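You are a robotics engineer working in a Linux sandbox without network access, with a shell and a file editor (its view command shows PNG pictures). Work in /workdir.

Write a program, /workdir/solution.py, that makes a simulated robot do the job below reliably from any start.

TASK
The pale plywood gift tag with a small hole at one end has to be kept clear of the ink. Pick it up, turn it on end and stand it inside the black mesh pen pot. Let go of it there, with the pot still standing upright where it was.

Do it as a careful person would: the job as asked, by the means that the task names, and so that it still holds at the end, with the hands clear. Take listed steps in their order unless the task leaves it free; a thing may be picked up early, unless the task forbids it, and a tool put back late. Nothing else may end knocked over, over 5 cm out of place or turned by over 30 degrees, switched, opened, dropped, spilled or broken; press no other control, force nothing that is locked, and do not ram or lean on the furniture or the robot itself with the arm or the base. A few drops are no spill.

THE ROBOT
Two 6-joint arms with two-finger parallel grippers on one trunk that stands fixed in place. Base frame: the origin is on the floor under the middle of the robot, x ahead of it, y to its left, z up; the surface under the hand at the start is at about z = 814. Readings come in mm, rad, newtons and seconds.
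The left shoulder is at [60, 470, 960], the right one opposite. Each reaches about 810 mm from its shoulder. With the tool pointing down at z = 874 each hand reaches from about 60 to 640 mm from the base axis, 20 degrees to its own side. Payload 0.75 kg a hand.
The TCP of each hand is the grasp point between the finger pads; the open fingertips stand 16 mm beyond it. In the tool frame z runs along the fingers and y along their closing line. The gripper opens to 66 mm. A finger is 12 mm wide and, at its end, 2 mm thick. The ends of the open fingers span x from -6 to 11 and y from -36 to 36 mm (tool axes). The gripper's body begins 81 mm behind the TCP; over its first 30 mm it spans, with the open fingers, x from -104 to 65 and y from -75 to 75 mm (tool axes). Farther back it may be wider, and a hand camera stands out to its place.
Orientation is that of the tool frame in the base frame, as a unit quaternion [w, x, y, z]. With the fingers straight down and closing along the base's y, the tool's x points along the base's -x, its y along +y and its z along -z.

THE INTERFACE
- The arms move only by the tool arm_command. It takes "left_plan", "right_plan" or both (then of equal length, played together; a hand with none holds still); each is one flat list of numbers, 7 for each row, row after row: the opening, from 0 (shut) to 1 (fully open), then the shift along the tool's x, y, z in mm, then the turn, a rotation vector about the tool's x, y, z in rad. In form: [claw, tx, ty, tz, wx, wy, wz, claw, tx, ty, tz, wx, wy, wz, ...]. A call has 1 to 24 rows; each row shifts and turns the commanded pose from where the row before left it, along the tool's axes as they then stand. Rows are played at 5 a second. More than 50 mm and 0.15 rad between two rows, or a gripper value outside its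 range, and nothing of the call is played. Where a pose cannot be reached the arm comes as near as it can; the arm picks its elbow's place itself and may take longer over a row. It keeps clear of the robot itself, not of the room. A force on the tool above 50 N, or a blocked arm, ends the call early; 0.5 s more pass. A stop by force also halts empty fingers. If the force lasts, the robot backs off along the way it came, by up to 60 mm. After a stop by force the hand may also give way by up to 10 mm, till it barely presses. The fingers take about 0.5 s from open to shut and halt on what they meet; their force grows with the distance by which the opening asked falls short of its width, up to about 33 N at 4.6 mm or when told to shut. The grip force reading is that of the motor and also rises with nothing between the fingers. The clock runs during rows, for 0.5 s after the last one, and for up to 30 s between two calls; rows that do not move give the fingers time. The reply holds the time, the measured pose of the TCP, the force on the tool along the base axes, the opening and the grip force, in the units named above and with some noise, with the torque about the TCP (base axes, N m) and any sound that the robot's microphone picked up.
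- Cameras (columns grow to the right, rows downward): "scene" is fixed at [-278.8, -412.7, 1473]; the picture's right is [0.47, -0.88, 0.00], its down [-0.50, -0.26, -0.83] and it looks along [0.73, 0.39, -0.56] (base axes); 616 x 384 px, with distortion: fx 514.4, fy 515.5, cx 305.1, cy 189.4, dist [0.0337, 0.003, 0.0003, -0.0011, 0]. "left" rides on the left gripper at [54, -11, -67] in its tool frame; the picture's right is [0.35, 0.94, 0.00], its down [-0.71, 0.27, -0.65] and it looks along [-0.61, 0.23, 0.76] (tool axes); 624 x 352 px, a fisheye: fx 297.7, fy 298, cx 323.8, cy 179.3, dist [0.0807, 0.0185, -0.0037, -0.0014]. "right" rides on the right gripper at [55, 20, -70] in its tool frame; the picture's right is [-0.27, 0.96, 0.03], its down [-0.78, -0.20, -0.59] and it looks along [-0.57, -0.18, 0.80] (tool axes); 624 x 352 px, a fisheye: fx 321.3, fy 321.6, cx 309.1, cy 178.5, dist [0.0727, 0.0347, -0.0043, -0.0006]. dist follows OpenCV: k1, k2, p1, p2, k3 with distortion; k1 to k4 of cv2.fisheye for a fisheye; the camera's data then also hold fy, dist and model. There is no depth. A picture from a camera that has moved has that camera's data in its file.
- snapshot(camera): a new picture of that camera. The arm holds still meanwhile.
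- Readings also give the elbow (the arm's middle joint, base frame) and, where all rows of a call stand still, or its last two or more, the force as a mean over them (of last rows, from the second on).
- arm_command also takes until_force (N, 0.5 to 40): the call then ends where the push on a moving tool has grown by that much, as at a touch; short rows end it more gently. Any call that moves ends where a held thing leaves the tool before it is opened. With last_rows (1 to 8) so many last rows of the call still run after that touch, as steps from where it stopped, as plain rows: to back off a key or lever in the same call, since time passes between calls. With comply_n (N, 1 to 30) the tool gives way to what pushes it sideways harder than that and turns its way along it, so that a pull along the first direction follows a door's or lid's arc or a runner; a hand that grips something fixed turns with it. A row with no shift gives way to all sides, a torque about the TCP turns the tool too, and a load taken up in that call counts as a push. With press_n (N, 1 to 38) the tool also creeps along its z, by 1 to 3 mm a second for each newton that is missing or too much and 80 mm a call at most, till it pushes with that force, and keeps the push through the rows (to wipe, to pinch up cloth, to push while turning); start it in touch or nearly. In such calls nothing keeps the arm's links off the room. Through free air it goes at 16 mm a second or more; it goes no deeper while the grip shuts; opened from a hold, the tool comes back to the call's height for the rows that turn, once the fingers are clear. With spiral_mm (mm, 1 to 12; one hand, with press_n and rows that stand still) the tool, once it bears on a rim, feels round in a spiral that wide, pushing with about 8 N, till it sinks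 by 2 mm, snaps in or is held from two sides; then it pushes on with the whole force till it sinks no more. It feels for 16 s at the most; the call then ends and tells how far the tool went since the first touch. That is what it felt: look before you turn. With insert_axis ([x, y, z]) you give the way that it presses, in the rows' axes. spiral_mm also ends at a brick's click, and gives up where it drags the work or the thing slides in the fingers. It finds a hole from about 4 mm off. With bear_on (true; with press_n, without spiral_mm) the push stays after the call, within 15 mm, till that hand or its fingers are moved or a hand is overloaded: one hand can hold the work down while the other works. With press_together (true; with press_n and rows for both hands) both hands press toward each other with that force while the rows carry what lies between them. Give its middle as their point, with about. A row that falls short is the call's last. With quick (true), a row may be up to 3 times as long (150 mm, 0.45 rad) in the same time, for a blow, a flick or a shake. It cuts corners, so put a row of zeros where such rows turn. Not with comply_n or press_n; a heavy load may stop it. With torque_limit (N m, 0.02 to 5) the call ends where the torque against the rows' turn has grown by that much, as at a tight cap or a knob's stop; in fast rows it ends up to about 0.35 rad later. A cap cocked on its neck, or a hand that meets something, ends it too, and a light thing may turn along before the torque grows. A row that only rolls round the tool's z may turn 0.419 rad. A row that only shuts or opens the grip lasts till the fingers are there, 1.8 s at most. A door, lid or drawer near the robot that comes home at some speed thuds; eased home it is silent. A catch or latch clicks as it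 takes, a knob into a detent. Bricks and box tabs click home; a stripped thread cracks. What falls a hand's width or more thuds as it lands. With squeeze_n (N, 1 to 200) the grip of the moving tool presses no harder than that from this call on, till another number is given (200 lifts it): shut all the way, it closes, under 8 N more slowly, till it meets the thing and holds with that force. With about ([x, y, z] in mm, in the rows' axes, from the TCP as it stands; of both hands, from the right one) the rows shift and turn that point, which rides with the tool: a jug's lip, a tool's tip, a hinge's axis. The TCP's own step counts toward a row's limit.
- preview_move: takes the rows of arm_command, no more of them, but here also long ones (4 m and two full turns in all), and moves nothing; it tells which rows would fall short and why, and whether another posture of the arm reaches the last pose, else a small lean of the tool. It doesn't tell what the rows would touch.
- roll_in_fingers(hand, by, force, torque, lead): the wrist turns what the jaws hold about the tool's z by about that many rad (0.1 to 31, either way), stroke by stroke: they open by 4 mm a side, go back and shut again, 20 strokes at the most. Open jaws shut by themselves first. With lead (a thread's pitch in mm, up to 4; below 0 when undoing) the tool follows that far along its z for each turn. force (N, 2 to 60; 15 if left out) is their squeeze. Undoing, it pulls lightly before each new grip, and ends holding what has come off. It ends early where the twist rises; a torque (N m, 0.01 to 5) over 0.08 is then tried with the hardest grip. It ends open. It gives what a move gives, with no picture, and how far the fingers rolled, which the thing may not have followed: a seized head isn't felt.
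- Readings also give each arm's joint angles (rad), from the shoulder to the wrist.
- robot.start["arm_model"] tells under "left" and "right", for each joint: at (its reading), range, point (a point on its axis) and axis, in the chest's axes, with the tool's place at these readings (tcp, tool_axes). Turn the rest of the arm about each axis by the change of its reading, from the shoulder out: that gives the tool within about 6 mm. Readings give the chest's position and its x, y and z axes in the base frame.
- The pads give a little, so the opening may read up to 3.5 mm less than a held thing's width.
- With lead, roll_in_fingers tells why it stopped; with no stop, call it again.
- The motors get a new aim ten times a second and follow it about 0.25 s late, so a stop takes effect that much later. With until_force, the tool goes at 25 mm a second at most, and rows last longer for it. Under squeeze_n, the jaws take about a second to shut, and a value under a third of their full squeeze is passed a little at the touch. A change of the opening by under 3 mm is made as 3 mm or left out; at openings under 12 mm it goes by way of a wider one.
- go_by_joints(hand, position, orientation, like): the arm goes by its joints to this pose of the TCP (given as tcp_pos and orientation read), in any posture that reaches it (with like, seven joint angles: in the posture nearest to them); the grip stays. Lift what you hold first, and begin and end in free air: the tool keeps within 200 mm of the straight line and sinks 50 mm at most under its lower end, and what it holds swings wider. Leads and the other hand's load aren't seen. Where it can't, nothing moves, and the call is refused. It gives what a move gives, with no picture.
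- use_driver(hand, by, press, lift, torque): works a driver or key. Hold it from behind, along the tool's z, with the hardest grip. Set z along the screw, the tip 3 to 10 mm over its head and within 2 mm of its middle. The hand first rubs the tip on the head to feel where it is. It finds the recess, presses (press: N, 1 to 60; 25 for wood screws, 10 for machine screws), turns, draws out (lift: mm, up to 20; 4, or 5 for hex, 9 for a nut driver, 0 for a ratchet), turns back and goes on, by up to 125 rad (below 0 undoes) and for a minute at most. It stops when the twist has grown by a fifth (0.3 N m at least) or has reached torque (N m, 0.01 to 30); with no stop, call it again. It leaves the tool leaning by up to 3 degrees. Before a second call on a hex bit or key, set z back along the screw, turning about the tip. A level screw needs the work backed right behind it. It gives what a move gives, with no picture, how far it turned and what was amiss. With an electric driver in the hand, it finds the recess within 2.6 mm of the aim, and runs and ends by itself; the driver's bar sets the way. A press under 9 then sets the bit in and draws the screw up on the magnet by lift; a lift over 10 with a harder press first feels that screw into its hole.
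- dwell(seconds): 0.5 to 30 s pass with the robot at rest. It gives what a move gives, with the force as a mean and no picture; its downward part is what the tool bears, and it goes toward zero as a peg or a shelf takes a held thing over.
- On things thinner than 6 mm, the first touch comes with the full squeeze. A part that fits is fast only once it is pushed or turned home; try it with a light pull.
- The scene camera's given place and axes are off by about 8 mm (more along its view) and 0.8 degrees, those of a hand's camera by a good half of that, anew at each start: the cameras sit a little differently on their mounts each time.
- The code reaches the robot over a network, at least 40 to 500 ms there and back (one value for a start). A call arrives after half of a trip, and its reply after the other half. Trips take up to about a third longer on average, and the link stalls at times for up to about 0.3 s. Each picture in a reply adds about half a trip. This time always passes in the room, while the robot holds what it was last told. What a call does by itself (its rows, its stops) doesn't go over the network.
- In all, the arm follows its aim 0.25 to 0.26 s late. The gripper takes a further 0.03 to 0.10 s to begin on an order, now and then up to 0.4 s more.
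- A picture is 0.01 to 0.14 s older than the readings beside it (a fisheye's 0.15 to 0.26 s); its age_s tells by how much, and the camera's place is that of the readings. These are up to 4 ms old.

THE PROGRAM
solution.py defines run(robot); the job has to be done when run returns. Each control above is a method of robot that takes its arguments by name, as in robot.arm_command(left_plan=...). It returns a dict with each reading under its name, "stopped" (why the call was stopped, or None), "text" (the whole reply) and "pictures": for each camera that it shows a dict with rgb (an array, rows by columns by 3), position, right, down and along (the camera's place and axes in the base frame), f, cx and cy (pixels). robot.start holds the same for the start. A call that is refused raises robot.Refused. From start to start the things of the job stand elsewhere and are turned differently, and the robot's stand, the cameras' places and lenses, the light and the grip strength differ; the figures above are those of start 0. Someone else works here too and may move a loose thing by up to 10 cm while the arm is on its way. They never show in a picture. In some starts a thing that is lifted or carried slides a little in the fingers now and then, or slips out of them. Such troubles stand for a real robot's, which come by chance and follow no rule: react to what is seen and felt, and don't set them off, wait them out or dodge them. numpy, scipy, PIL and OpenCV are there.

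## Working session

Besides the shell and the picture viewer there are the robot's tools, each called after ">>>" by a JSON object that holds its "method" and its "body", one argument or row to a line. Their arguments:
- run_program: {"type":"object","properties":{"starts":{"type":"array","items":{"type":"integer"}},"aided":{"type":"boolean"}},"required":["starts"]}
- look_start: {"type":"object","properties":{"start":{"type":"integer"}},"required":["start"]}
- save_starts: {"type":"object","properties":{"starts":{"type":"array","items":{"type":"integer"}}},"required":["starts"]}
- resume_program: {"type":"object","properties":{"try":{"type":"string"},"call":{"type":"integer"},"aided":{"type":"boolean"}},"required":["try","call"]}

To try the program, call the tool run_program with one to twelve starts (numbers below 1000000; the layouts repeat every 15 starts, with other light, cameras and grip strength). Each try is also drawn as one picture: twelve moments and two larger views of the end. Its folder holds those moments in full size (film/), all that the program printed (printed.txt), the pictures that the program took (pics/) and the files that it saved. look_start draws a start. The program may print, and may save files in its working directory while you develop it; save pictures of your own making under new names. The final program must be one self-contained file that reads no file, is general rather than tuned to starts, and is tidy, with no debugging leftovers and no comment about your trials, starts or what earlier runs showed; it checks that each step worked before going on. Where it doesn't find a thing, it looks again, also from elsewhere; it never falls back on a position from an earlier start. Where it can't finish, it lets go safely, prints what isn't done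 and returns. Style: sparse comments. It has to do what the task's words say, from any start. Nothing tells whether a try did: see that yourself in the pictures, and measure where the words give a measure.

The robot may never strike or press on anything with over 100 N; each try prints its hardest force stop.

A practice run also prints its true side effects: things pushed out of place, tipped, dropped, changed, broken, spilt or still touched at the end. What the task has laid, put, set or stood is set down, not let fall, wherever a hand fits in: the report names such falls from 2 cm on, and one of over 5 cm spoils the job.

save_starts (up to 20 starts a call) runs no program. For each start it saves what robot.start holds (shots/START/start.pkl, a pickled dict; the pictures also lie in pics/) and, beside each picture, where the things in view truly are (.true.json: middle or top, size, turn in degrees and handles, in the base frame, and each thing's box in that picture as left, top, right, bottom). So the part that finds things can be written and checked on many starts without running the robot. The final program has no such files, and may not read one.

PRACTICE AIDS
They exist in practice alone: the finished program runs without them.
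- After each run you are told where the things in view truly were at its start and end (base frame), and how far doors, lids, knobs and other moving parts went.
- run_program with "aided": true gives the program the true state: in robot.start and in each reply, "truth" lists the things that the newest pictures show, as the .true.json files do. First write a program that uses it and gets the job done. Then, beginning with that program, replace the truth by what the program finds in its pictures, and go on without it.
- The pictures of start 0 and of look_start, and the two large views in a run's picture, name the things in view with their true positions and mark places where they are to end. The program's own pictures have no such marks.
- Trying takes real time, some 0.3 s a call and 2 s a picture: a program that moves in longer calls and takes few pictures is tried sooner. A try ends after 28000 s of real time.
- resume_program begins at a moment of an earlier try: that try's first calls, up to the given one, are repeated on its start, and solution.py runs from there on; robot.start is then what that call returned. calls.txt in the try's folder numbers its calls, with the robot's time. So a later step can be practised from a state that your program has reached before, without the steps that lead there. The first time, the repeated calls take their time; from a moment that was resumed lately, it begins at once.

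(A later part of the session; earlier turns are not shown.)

View /workdir/pics/m0.png

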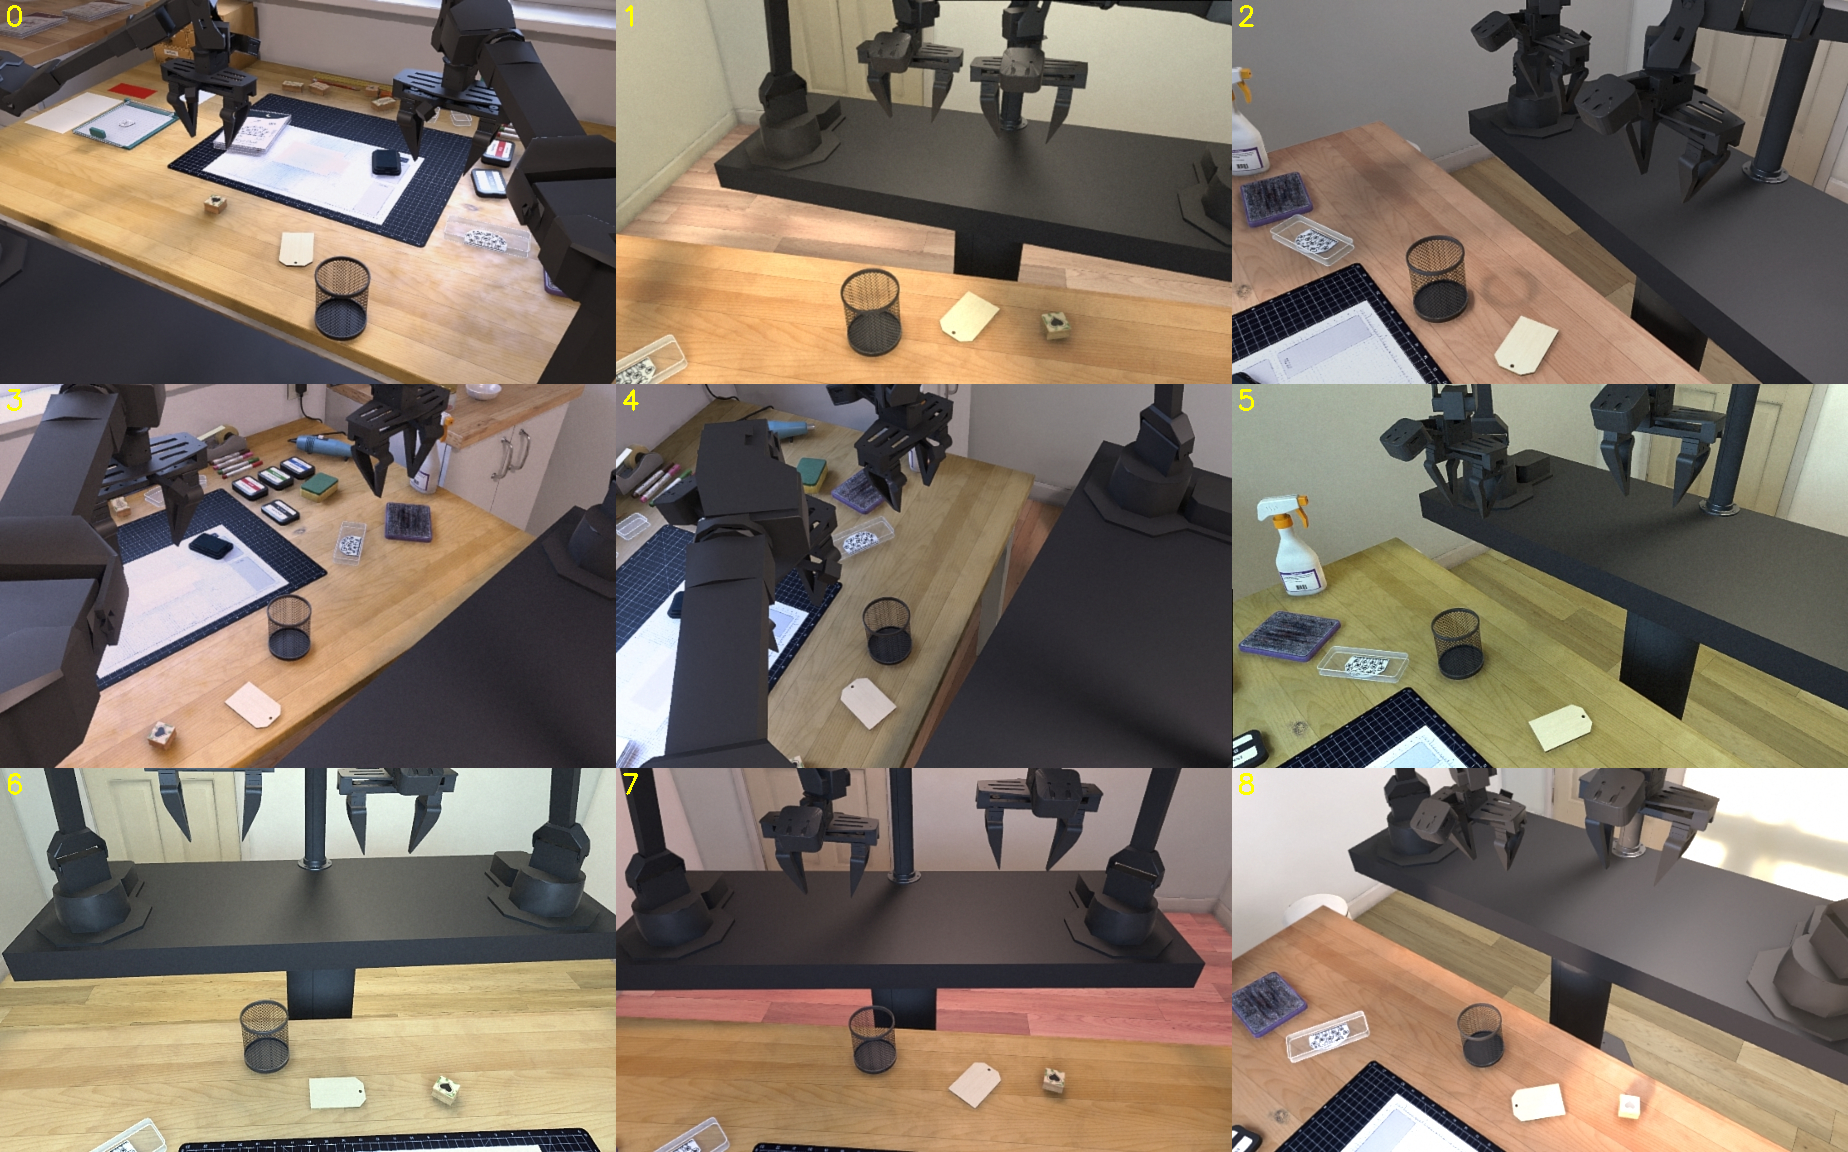

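View /workdir/pics/m1.png

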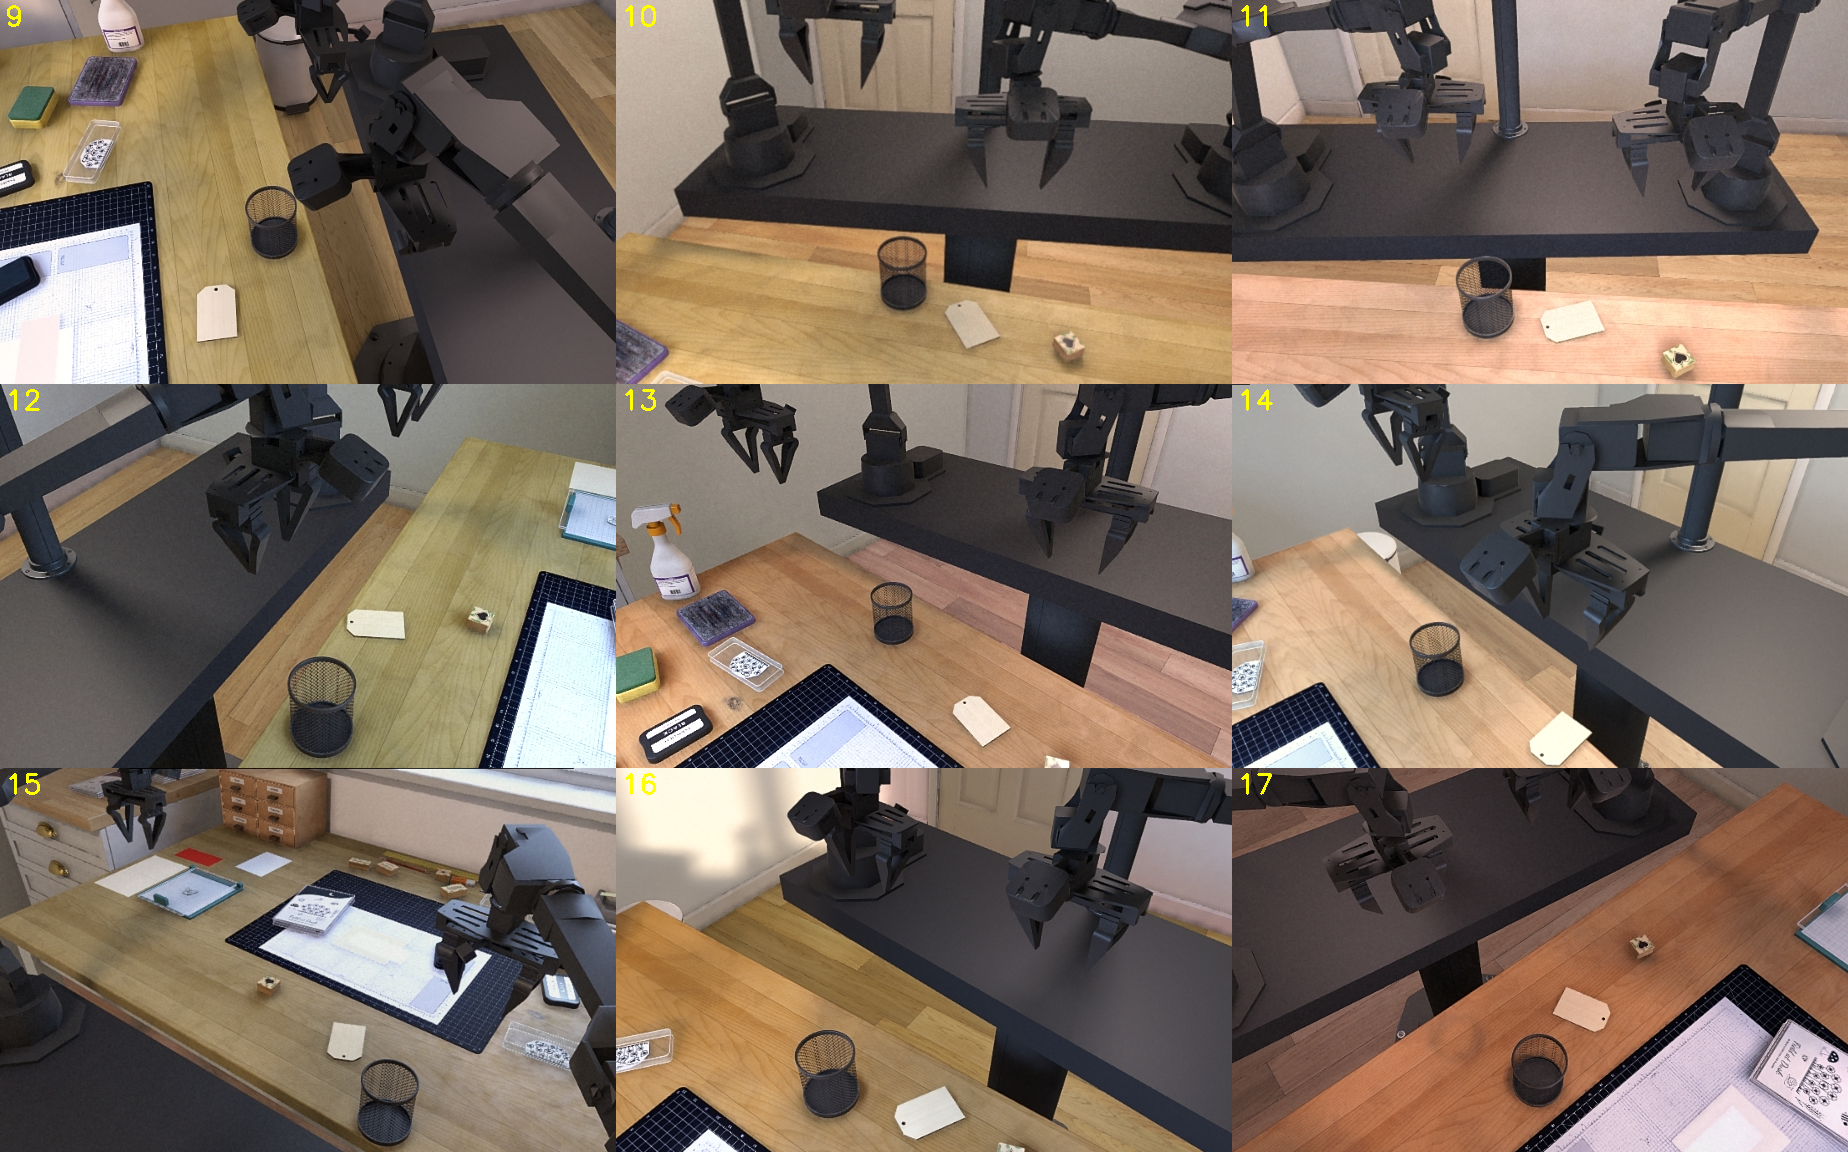

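```bash
cd /workdir; python3 -c "
import cv2,numpy as np
for c in ['left','right']:
    r=range(0,12)
    ims=[cv2.imread(f'shots/{i}/pics/000_{c}.png') for i in r]
    print([im.shape for im in ims])
    ims=[cv2.resize(im,(624,352)) for im in ims]
    for i,im in zip(r,ims): cv2.putText(im,str(i),(5,25),0,0.9,(0,0,255),2)
    cv2.imwrite(f'pics/m_{c}.png',np.vstack([np.hstack(ims[k*3:k*3+3]) for k in range(4)]))
"
python3 -c "
import pickle,numpy as np
from scipy.spatial.transform import Rotation as R
np.set_printoptions(precision=2,suppress=True)
for i in range(20):
    s=pickle.load(open(f'shots/{i}/start.pkl','rb'))
    for h in ['left','right']:
        q=s[h+'_orientation']; Rm=R.from_quat([*q[1:],q[0]]).as_matrix()
        c=s['pictures'][h]
        print(i,h,np.array(q),Rm.T@(c['position']-s[h+'_tcp_pos']),Rm.T@c['right'],Rm.T@c['along'],c['f'],c['cx'],c['cy'],c['model'], s['chest position'], s['arm_model'][h]['point'][1], s[h+'_finger_gap'])
"
```

```text
[(352, 624, 3), (352, 624, 3), (352, 624, 3), (352, 624, 3), (352, 624, 3), (352, 624, 3), (352, 624, 3), (352, 624, 3), (352, 624, 3), (352, 624, 3), (352, 624, 3), (352, 624, 3)]
[(352, 624, 3), (352, 624, 3), (352, 624, 3), (352, 624, 3), (352, 624, 3), (352, 624, 3), (352, 624, 3), (352, 624, 3), (352, 624, 3), (352, 624, 3), (352, 624, 3), (352, 624, 3)]
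0 left [-0.    0.    1.    0.01] [ 53.91  -9.98 -67.9 ] [ 0.35  0.94 -0.  ] [-0.61  0.23  0.76] 297.7 323.8 179.3 fisheye [0.2, 0.1, 960.1] [60.0, 470.0, 0.0] 66.0
0 right [-0.  0.  1. -0.] [ 54.41  21.47 -70.1 ] [-0.27  0.96  0.03] [-0.57 -0.18  0.8 ] 321.3 309.1 178.5 fisheye [0.2, 0.1, 960.1] [60.0, -470.0, 0.0] 66.0
1 left [-0.    0.    1.    0.01] [ 50.26 -14.15 -70.38] [ 0.27  0.96 -0.02] [-0.54  0.17  0.82] 309.8 323.6 172.1 fisheye [-0.0, 0.1, 959.9] [60.0, 470.0, 0.0] 65.9
1 right [-0.   -0.    1.   -0.01] [ 42.25  16.88 -64.79] [-0.35  0.94  0.01] [-0.55 -0.21  0.81] 309.9 310.7 169.5 fisheye [-0.0, 0.1, 959.9] [60.0, -470.0, 0.0] 65.9
2 left [-0. -0.  1.  0.] [ 54.99  -6.78 -67.82] [ 0.18  0.98 -0.07] [-0.55  0.16  0.82] 320.6 316.5 177.5 fisheye [-0.0, 0.1, 959.9] [60.0, 470.0, 0.0] 66.0
2 right [-0.    0.    1.   -0.01] [ 51.85  15.75 -68.11] [-0.29  0.96  0.03] [-0.61 -0.21  0.76] 308.1 299.5 169.8 fisheye [-0.0, 0.1, 959.9] [60.0, -470.0, 0.0] 66.0
3 left [-0.  0.  1.  0.] [ 49.45 -15.95 -68.54] [ 0.25  0.97 -0.06] [-0.52  0.19  0.83] 286.0 301.7 175.6 fisheye [0.1, -0.0, 960.1] [60.0, 470.0, 0.0] 66.1
3 right [-0.   -0.    1.   -0.01] [ 48.78  10.4  -66.34] [-0.23  0.97 -0.01] [-0.54 -0.12  0.83] 300.4 317.2 178.4 fisheye [0.1, -0.0, 960.1] [60.0, -470.0, 0.0] 66.1
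4 left [-0.    0.    1.    0.01] [ 47.04 -13.92 -67.97] [ 0.24  0.97 -0.06] [-0.56  0.19  0.81] 291.8 298.8 174.7 fisheye [0.2, -0.2, 959.9] [60.0, 470.0, 0.0] 66.0
4 right [-0.    0.    1.   -0.01] [ 49.36  18.05 -64.89] [-0.25  0.97  0.  ] [-0.62 -0.16  0.77] 296.7 319.4 166.1 fisheye [0.2, -0.2, 959.9] [60.0, -470.0, 0.0] 66.0
5 left [-0.    0.    1.    0.01] [ 52.8   -7.09 -67.07] [ 0.23  0.97 -0.07] [-0.6   0.19  0.78] 328.5 296.2 173.7 fisheye [-0.0, 0.1, 960.1] [60.0, 470.0, 0.0] 65.9
5 right [-0.01 -0.    1.   -0.  ] [ 49.88  15.83 -70.93] [-0.28  0.96  0.05] [-0.49 -0.19  0.85] 296.7 316.2 186.3 fisheye [-0.0, 0.1, 960.1] [60.0, -470.0, 0.0] 65.9
6 left [-0.    0.    1.    0.01] [ 48.6  -15.99 -67.31] [ 0.3   0.96 -0.01] [-0.63  0.21  0.75] 281.5 325.2 167.6 fisheye [0.0, 0.1, 960.0] [60.0, 470.0, 0.0] 66.0
6 right [-0.    0.    1.   -0.01] [ 44.93  15.53 -66.7 ] [-0.29  0.96 -0.03] [-0.52 -0.13  0.84] 310.4 299.8 179.7 fisheye [0.0, 0.1, 960.0] [60.0, -470.0, 0.0] 66.0
7 left [-0.  0.  1.  0.] [ 53.41 -10.26 -67.57] [ 0.32  0.95 -0.01] [-0.51  0.18  0.84] 321.4 309.4 174.0 fisheye [-0.0, -0.1, 960.0] [60.0, 470.0, 0.0] 66.0
7 right [-0.    0.    1.   -0.01] [ 56.26  12.01 -70.33] [-0.3   0.95  0.01] [-0.51 -0.17  0.84] 318.8 305.4 165.7 fisheye [-0.0, -0.1, 960.0] [60.0, -470.0, 0.0] 66.0
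8 left [-0.    0.    1.    0.01] [ 54.68 -12.63 -68.2 ] [0.27 0.96 0.03] [-0.63  0.15  0.76] 292.8 300.3 175.2 fisheye [0.0, 0.1, 960.0] [60.0, 470.0, 0.0] 66.0
8 right [-0.    0.    1.   -0.01] [ 51.27  14.1  -66.97] [-0.21  0.98  0.04] [-0.51 -0.14  0.85] 325.7 313.6 177.6 fisheye [0.0, 0.1, 960.0] [60.0, -470.0, 0.0] 66.0
9 left [-0.   -0.    1.    0.01] [ 48.79 -10.03 -66.81] [0.28 0.96 0.07] [-0.6   0.11  0.79] 297.0 312.1 170.4 fisheye [0.0, -0.1, 960.0] [60.0, 470.0, 0.0] 65.9
9 right [-0.  0.  1. -0.] [ 51.14  13.89 -67.38] [-0.23  0.97 -0.06] [-0.61 -0.1   0.79] 288.4 329.1 179.4 fisheye [0.0, -0.1, 960.0] [60.0, -470.0, 0.0] 65.9
10 left [-0.    0.    1.    0.01] [ 53.74 -14.71 -71.18] [ 0.23  0.97 -0.02] [-0.58  0.15  0.8 ] 322.3 311.5 176.0 fisheye [-0.1, 0.1, 960.3] [60.0, 470.0, 0.0] 66.0
10 right [-0. -0.  1. -0.] [ 52.32  19.55 -69.44] [-0.27  0.96  0.04] [-0.57 -0.19  0.8 ] 304.1 314.0 177.9 fisheye [-0.1, 0.1, 960.3] [60.0, -470.0, 0.0] 66.0
11 left [-0.  0.  1.  0.] [ 50.82 -12.66 -67.8 ] [ 0.31  0.95 -0.02] [-0.59  0.21  0.78] 316.7 320.0 171.6 fisheye [0.0, -0.1, 960.0] [60.0, 470.0, 0.0] 66.0
11 right [-0.   -0.    1.   -0.01] [ 47.76  17.97 -66.17] [-0.26  0.97 -0.03] [-0.51 -0.11  0.85] 315.0 306.4 181.0 fisheye [0.0, -0.1, 960.0] [60.0, -470.0, 0.0] 66.0
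12 left [-0.  0.  1.  0.] [ 50.95  -7.75 -68.26] [ 0.22  0.97 -0.06] [-0.57  0.18  0.8 ] 321.2 302.4 169.4 fisheye [0.1, 0.0, 960.0] [60.0, 470.0, 0.0] 66.0
12 right [-0.   -0.    1.   -0.01] [ 51.98  16.38 -68.49] [-0.28  0.96  0.07] [-0.49 -0.2   0.85] 322.8 305.7 181.9 fisheye [0.1, 0.0, 960.0] [60.0, -470.0, 0.0] 66.0
13 left [-0.    0.    1.    0.01] [ 50.29  -8.79 -67.51] [0.35 0.94 0.01] [-0.54  0.19  0.82] 320.5 330.7 176.3 fisheye [-0.0, -0.1, 960.1] [60.0, 470.0, 0.0] 65.9
13 right [-0.01  0.    1.   -0.  ] [ 43.96  12.37 -65.59] [-0.33  0.94 -0.02] [-0.59 -0.19  0.78] 302.0 324.2 174.8 fisheye [-0.0, -0.1, 960.1] [60.0, -470.0, 0.0] 65.9
14 left [-0.    0.    1.    0.01] [ 49.53 -13.86 -70.08] [ 0.17  0.99 -0.02] [-0.56  0.11  0.82] 319.4 308.8 175.9 fisheye [0.1, 0.2, 960.1] [60.0, 470.0, 0.0] 66.0
14 right [-0.   -0.    1.   -0.01] [ 51.07  13.93 -67.04] [-0.23  0.97  0.05] [-0.55 -0.17  0.82] 314.6 330.7 179.7 fisheye [0.1, 0.2, 960.1] [60.0, -470.0, 0.0] 66.0
15 left [-0.  0.  1.  0.] [ 50.66  -8.2  -70.1 ] [ 0.28  0.96 -0.04] [-0.55  0.2   0.81] 302.1 301.0 181.9 fisheye [-0.1, -0.0, 960.0] [60.0, 470.0, 0.0] 66.1
15 right [-0.01  0.    1.   -0.  ] [ 45.65  15.51 -64.84] [-0.24  0.97  0.05] [-0.63 -0.2   0.75] 309.7 312.3 167.7 fisheye [-0.1, -0.0, 960.0] [60.0, -470.0, 0.0] 66.1
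16 left [-0.    0.    1.    0.01] [ 46.68 -16.76 -69.33] [0.3  0.96 0.02] [-0.56  0.16  0.82] 320.0 320.0 176.8 fisheye [-0.1, -0.1, 960.0] [60.0, 470.0, 0.0] 65.9
16 right [-0.    0.    1.   -0.01] [ 49.04  11.22 -67.43] [-0.27  0.96 -0.08] [-0.62 -0.11  0.77] 294.5 304.8 177.7 fisheye [-0.1, -0.1, 960.0] [60.0, -470.0, 0.0] 65.9
17 left [-0. -0.  1.  0.] [ 48.49  -7.   -67.65] [ 0.23  0.97 -0.01] [-0.56  0.15  0.81] 313.5 298.1 182.5 fisheye [0.0, -0.0, 960.0] [60.0, 470.0, 0.0] 66.1
17 right [-0.    0.    1.   -0.01] [ 52.42   8.27 -69.39] [-0.26  0.96  0.02] [-0.62 -0.19  0.76] 302.8 319.8 173.4 fisheye [0.0, -0.0, 960.0] [60.0, -470.0, 0.0] 66.1
18 left [-0.    0.    1.    0.01] [ 52.91 -13.22 -67.52] [0.32 0.95 0.02] [-0.6   0.19  0.78] 308.5 307.7 179.2 fisheye [0.1, 0.1, 960.0] [60.0, 470.0, 0.0] 66.0
18 right [-0.    0.    1.   -0.01] [ 55.42  20.46 -69.82] [-0.19  0.98  0.09] [-0.53 -0.18  0.83] 322.6 293.3 172.5 fisheye [0.1, 0.1, 960.0] [60.0, -470.0, 0.0] 66.0
19 left [-0.    0.    1.    0.01] [ 46.59 -12.74 -65.45] [ 0.31  0.95 -0.01] [-0.51  0.17  0.84] 286.4 316.1 182.8 fisheye [0.2, -0.1, 960.0] [60.0, 470.0, 0.0] 66.0
19 right [-0.    0.    1.   -0.01] [ 53.57   9.66 -69.1 ] [-0.29  0.96  0.01] [-0.56 -0.18  0.81] 319.7 297.9 178.8 fisheye [0.2, -0.1, 960.0] [60.0, -470.0, 0.0] 66.0
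```

View /workdir/pics/m_left.png

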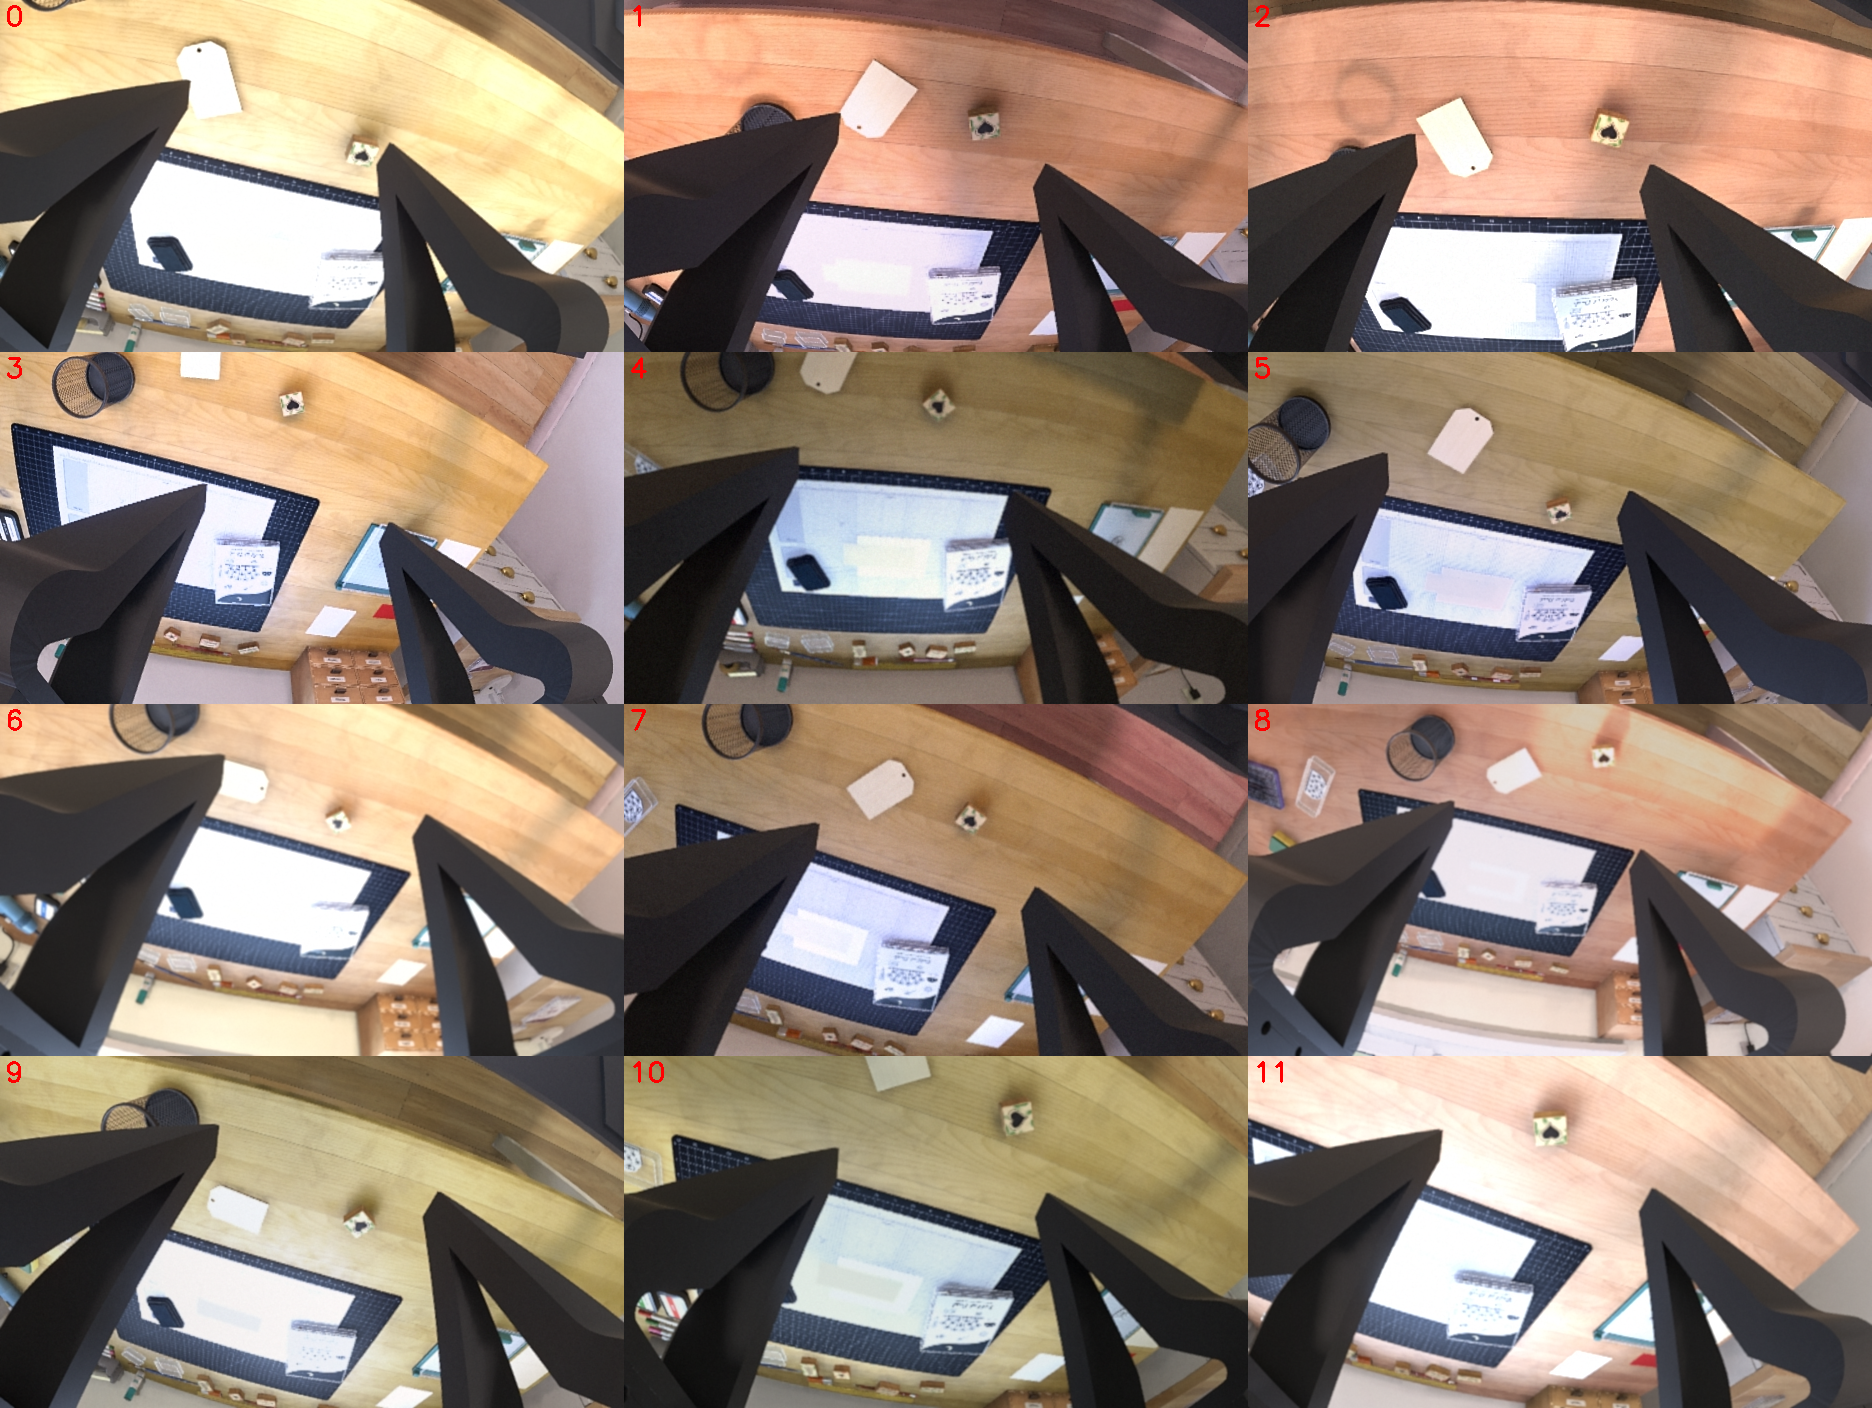

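View /workdir/pics/m_right.png

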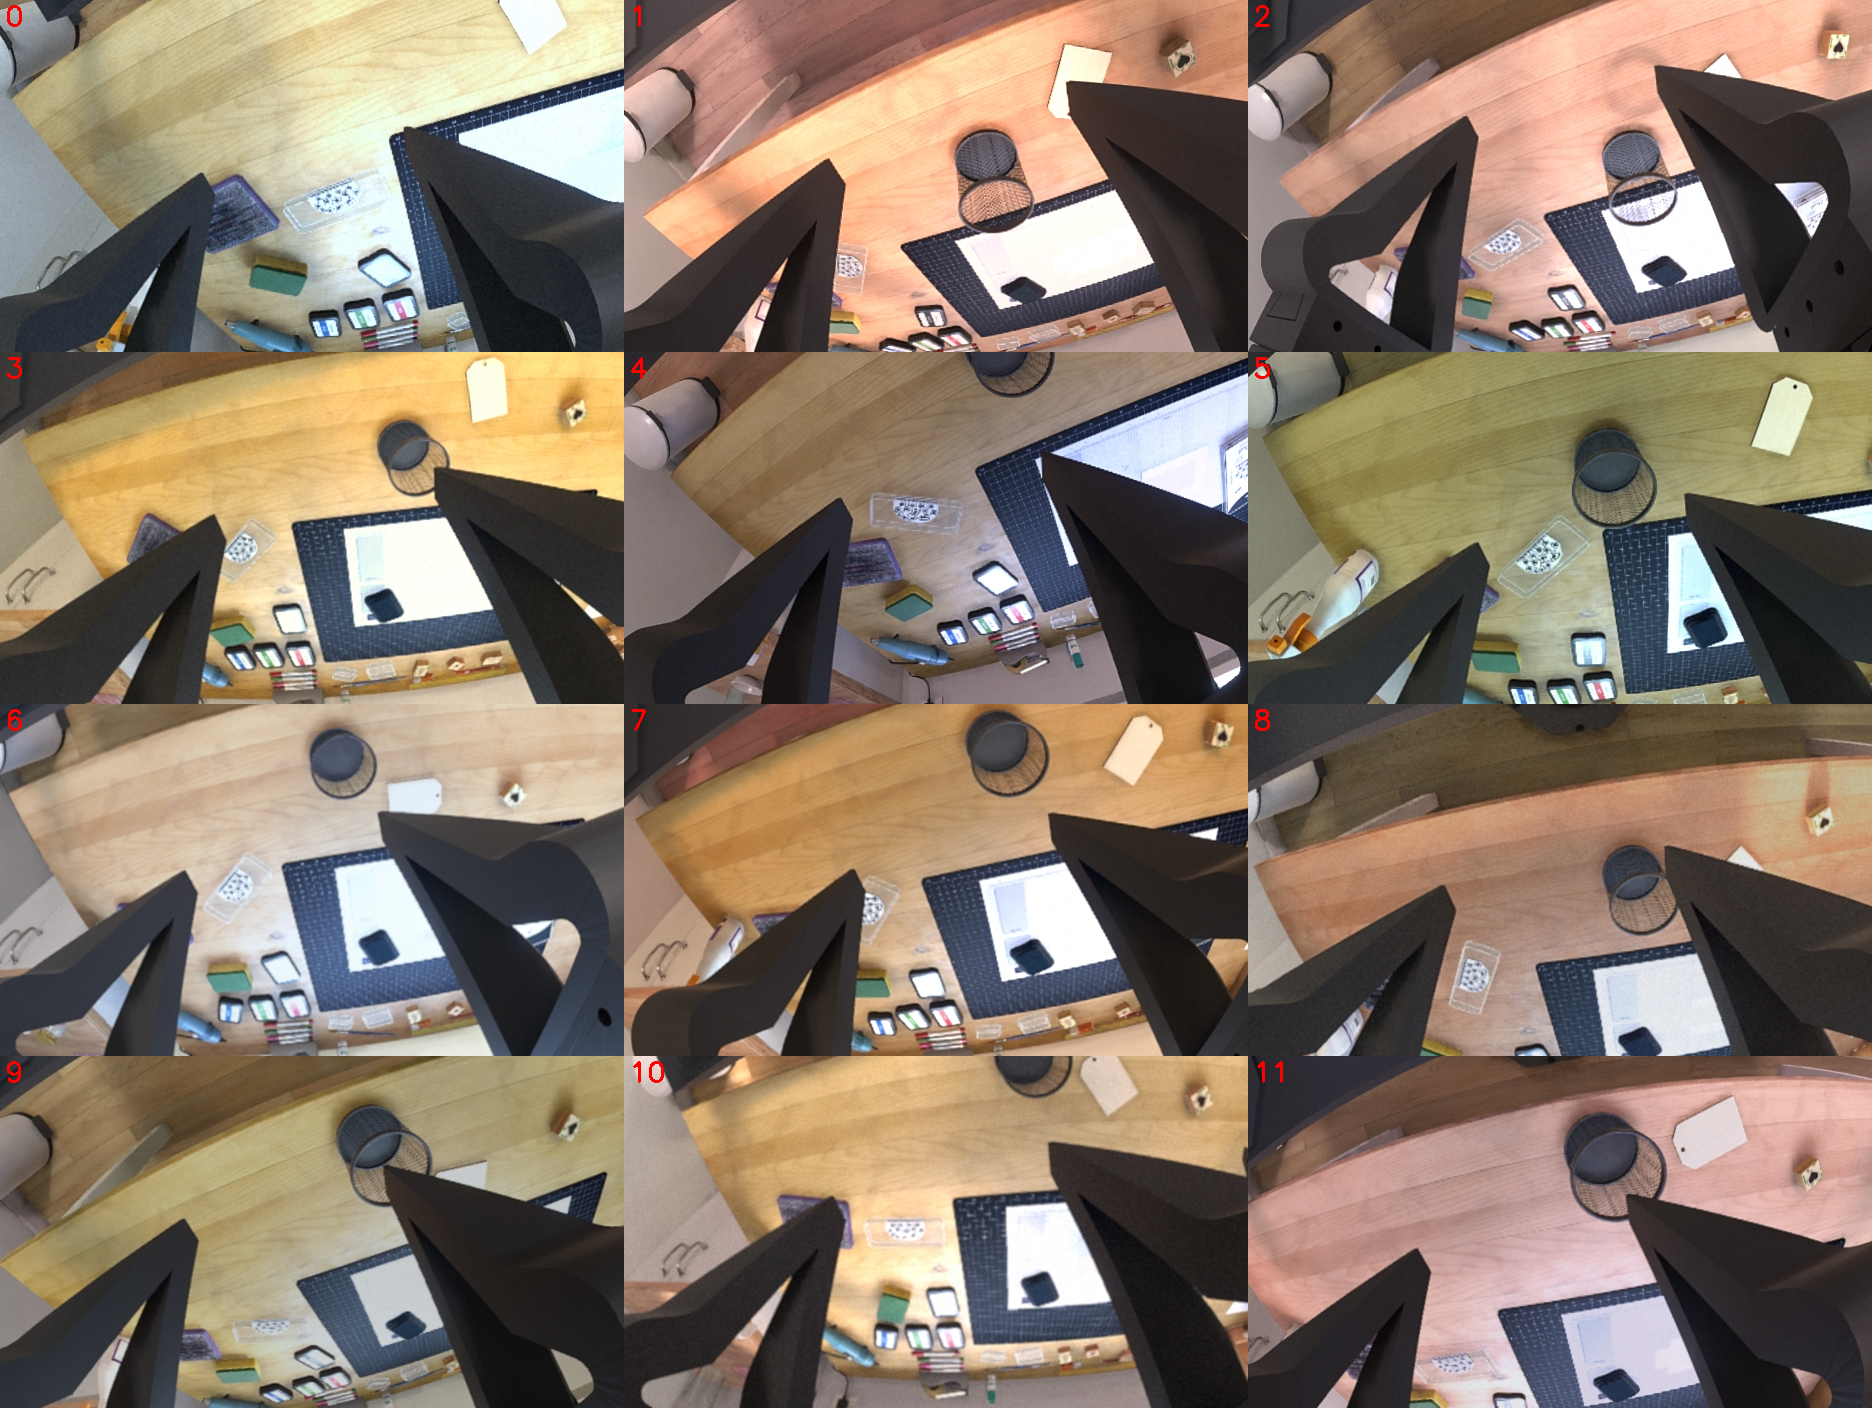

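```bash
mkdir -p /workdir/dev && cd /workdir && cat > dev/common.py <<'EOF'
import pickle, json, numpy as np, cv2
from scipy.spatial.transform import Rotation as Rot
np.set_printoptions(precision=2, suppress=True, linewidth=200)
def load(i):
    s=pickle.load(open(f'/workdir/shots/{i}/start.pkl','rb'))
    tr={}
    for c in ['scene','left','right']:
        for o in json.load(open(f'/workdir/shots/{i}/pics/000_{c}.true.json'))['things']:
            tr[o['name']]=o
    return s,tr
def proj(c,P):
    P=np.atleast_2d(P)-c['position']
    x,y,z=P@c['right'],P@c['down'],P@c['along']
    d=c['dist']
    if c['model']=='fisheye':
        r=np.hypot(x,y); th=np.arctan2(r,z)
        td=th*(1+d[0]*th**2+d[1]*th**4+d[2]*th**6+d[3]*th**8)
        u,v=td*x/r,td*y/r
    else:
        a,b=x/z,y/z; r2=a*a+b*b; k=1+d[0]*r2+d[1]*r2**2+d[4]*r2**3
        u=a*k+2*d[2]*a*b+d[3]*(r2+2*a*a); v=b*k+d[2]*(r2+2*b*b)+2*d[3]*a*b
    return np.stack([u*c['f']+c['cx'],v*c['fy']+c['cy']],1)
def tile(ims,n):
    h=max(i.shape[0] for i in ims); w=max(i.shape[1] for i in ims)
    ims=[cv2.copyMakeBorder(i,0,h-i.shape[0],0,w-i.shape[1],0) for i in ims]
    while len(ims)%n: ims.append(np.zeros_like(ims[0]))
    return np.vstack([np.hstack(ims[k:k+n]) for k in range(0,len(ims),n)])
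EOF
cat > dev/v1.py <<'EOF'
from common import *
out=[]
for i,cn in [(0,'scene'),(9,'scene'),(12,'scene'),(1,'left'),(2,'left'),(11,'right'),(5,'right')]:
    s,tr=load(i); c=s['pictures'][cn]
    t=tr['plywood gift tag']; p=tr['pen pot']
    L,W,T=t['size']; R=Rot.from_euler('z',t['yaw'],degrees=True).as_matrix()
    P=np.array([[L/2,W/2,2],[L/2,-W/2,2],[-L/2,-W/2,2],[-L/2,W/2,2]])@R.T+t['centre']
    a=np.linspace(0,2*np.pi,40); r=p['size'][0]/2
    rings=[np.stack([p['centre'][0]+r*np.cos(a),p['centre'][1]+r*np.sin(a),0*a+z],1) for z in p['foot_top_z']]
    K=2.2
    im=cv2.resize(c['rgb'][:,:,::-1],None,fx=K,fy=K,interpolation=cv2.INTER_CUBIC)
    for Q in [P]+rings: cv2.polylines(im,[((proj(c,Q)+.5)*K).astype(np.int32)],True,(0,255,0),1)
    for ctr in [t['centre'],p['centre']]:
        u=proj(c,np.array(ctr))[0]*K
        out.append(cv2.getRectSubPix(im,(260,260),(float(u[0]),float(u[1]))))
cv2.imwrite('/workdir/pics/v1.png',tile(out[::2]+out[1::2],7))
EOF
cd dev && python3 v1.py
```

```text
(no output)
```

View /workdir/pics/v1.png

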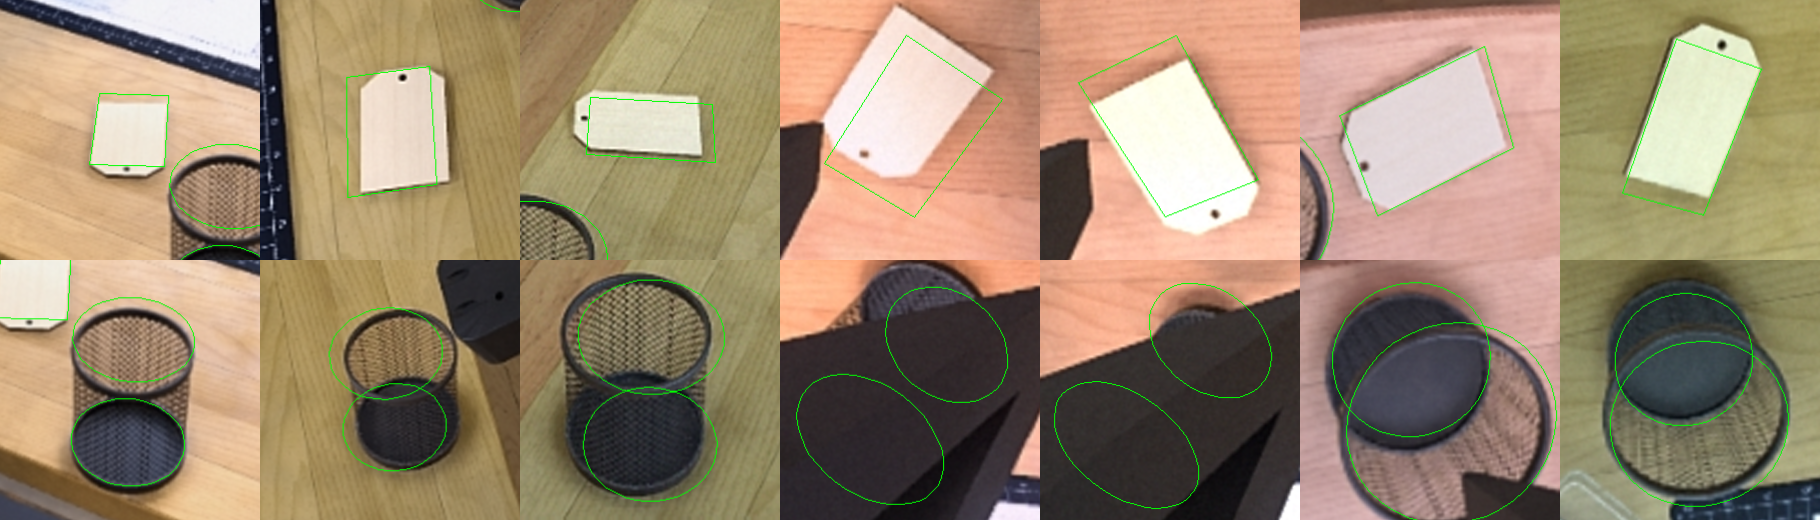

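```bash
cd /workdir && cat > solution.py <<'EOF'
import numpy as np, pickle, time
from scipy.spatial.transform import Rotation as Rot
np.set_printoptions(precision=2, suppress=True, linewidth=200)
LOG=[]
def pose(r,h):
    q=r[h+'_orientation']; return np.array(r[h+'_tcp_pos'],float), Rot.from_quat([*q[1:],q[0]]).as_matrix()
def run(robot):
    st={'r':robot.start}
    print([m for m in dir(robot) if not m.startswith('_')])
    tr=robot.start['truth']
    print(tr)
    things=tr['things'] if isinstance(tr,dict) else tr
    tag=[t for t in things if 'tag' in t['name']][0]
    cmd={h:pose(robot.start,h) for h in ('left','right')}
    def move(h,p,R,claw=1.0,step=40,hold=0,label='',**kw):
        p0,R0=cmd[h]
        w=Rot.from_matrix(R0.T@R).as_rotvec()
        n=max(1,int(np.ceil(max(np.linalg.norm(p-p0)/step,np.linalg.norm(w)/0.14))))
        rows=[]
        for k in range(n):
            Rk=R0@Rot.from_rotvec(w*k/n).as_matrix()
            rows+=[claw,*(Rk.T@(p-p0)/n),*(w/n)]
        rows+=[claw,0,0,0,0,0,0]*hold
        t0=time.time()
        r=robot.arm_command(**{h+'_plan':[float(x) for x in rows]},**kw)
        cmd[h]=(p.copy(),R.copy())
        pm,Rm=pose(r,h)
        print(label,'t',r['t'],'cmd',p,'err',pm-p,np.degrees(Rot.from_matrix(Rm@R.T).as_rotvec()),'F',r[h+'_force'],r[h+'_ft_torque'],'gap',r[h+'_finger_gap'],r[h+'_grasp_force'],r['stopped'],list(r['pictures']),round(time.time()-t0,2))
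        st['r']=r
        return r
    def snap(c,label):
        r=robot.snapshot(camera=c); LOG.append((label,c,r,st['r'])); return r
    try:
        c=np.array(tag['centre']); a=np.radians(tag['yaw']); u=np.array([np.cos(a),np.sin(a),0])
        if u[0]>0: u=-u
        R=np.stack([u,np.cross([0,0,-1],u),[0,0,-1]],1)
        Z=np.array([0,0,1.])
        for hgt in (200,120,70,45):
            r=move('left',c+Z*hgt,R,label=f'h{hgt}')
            if hgt==200: print(r['text']); print(r.keys())
            r=snap('left',f'h{hgt}')
            if hgt==200: print(r['text']); print(r.keys())
        p=c+Z*45
        move('left',p,R,label='zero')
        move('left',p,R,hold=3,label='zero')
        for d in ([1,0,0],[-1,0,0],[0,1,0],[0,-1,0],[0,0,1],[0,0,-1]):
            for k in range(5):
                p=p+2*np.array(d); move('left',p,R,label=str(d))
            snap('left',str(d))
        for k in range(10):
            p=p-4*Z; r=move('left',p,R,hold=2,label='down')
            if k>=4: snap('left',f'down{k}')
        print(r['text'])
        snap('scene','down')
        r=move('left',p,R,claw=0,hold=3,label='shut'); snap('left','shut')
        p=p+60*Z
        r=move('left',p,R,claw=0,step=15,label='lift'); snap('left','lift'); snap('scene','lift')
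    finally:
        pickle.dump(LOG,open('log.pkl','wb'))
EOF
```

```text
(no output)
```

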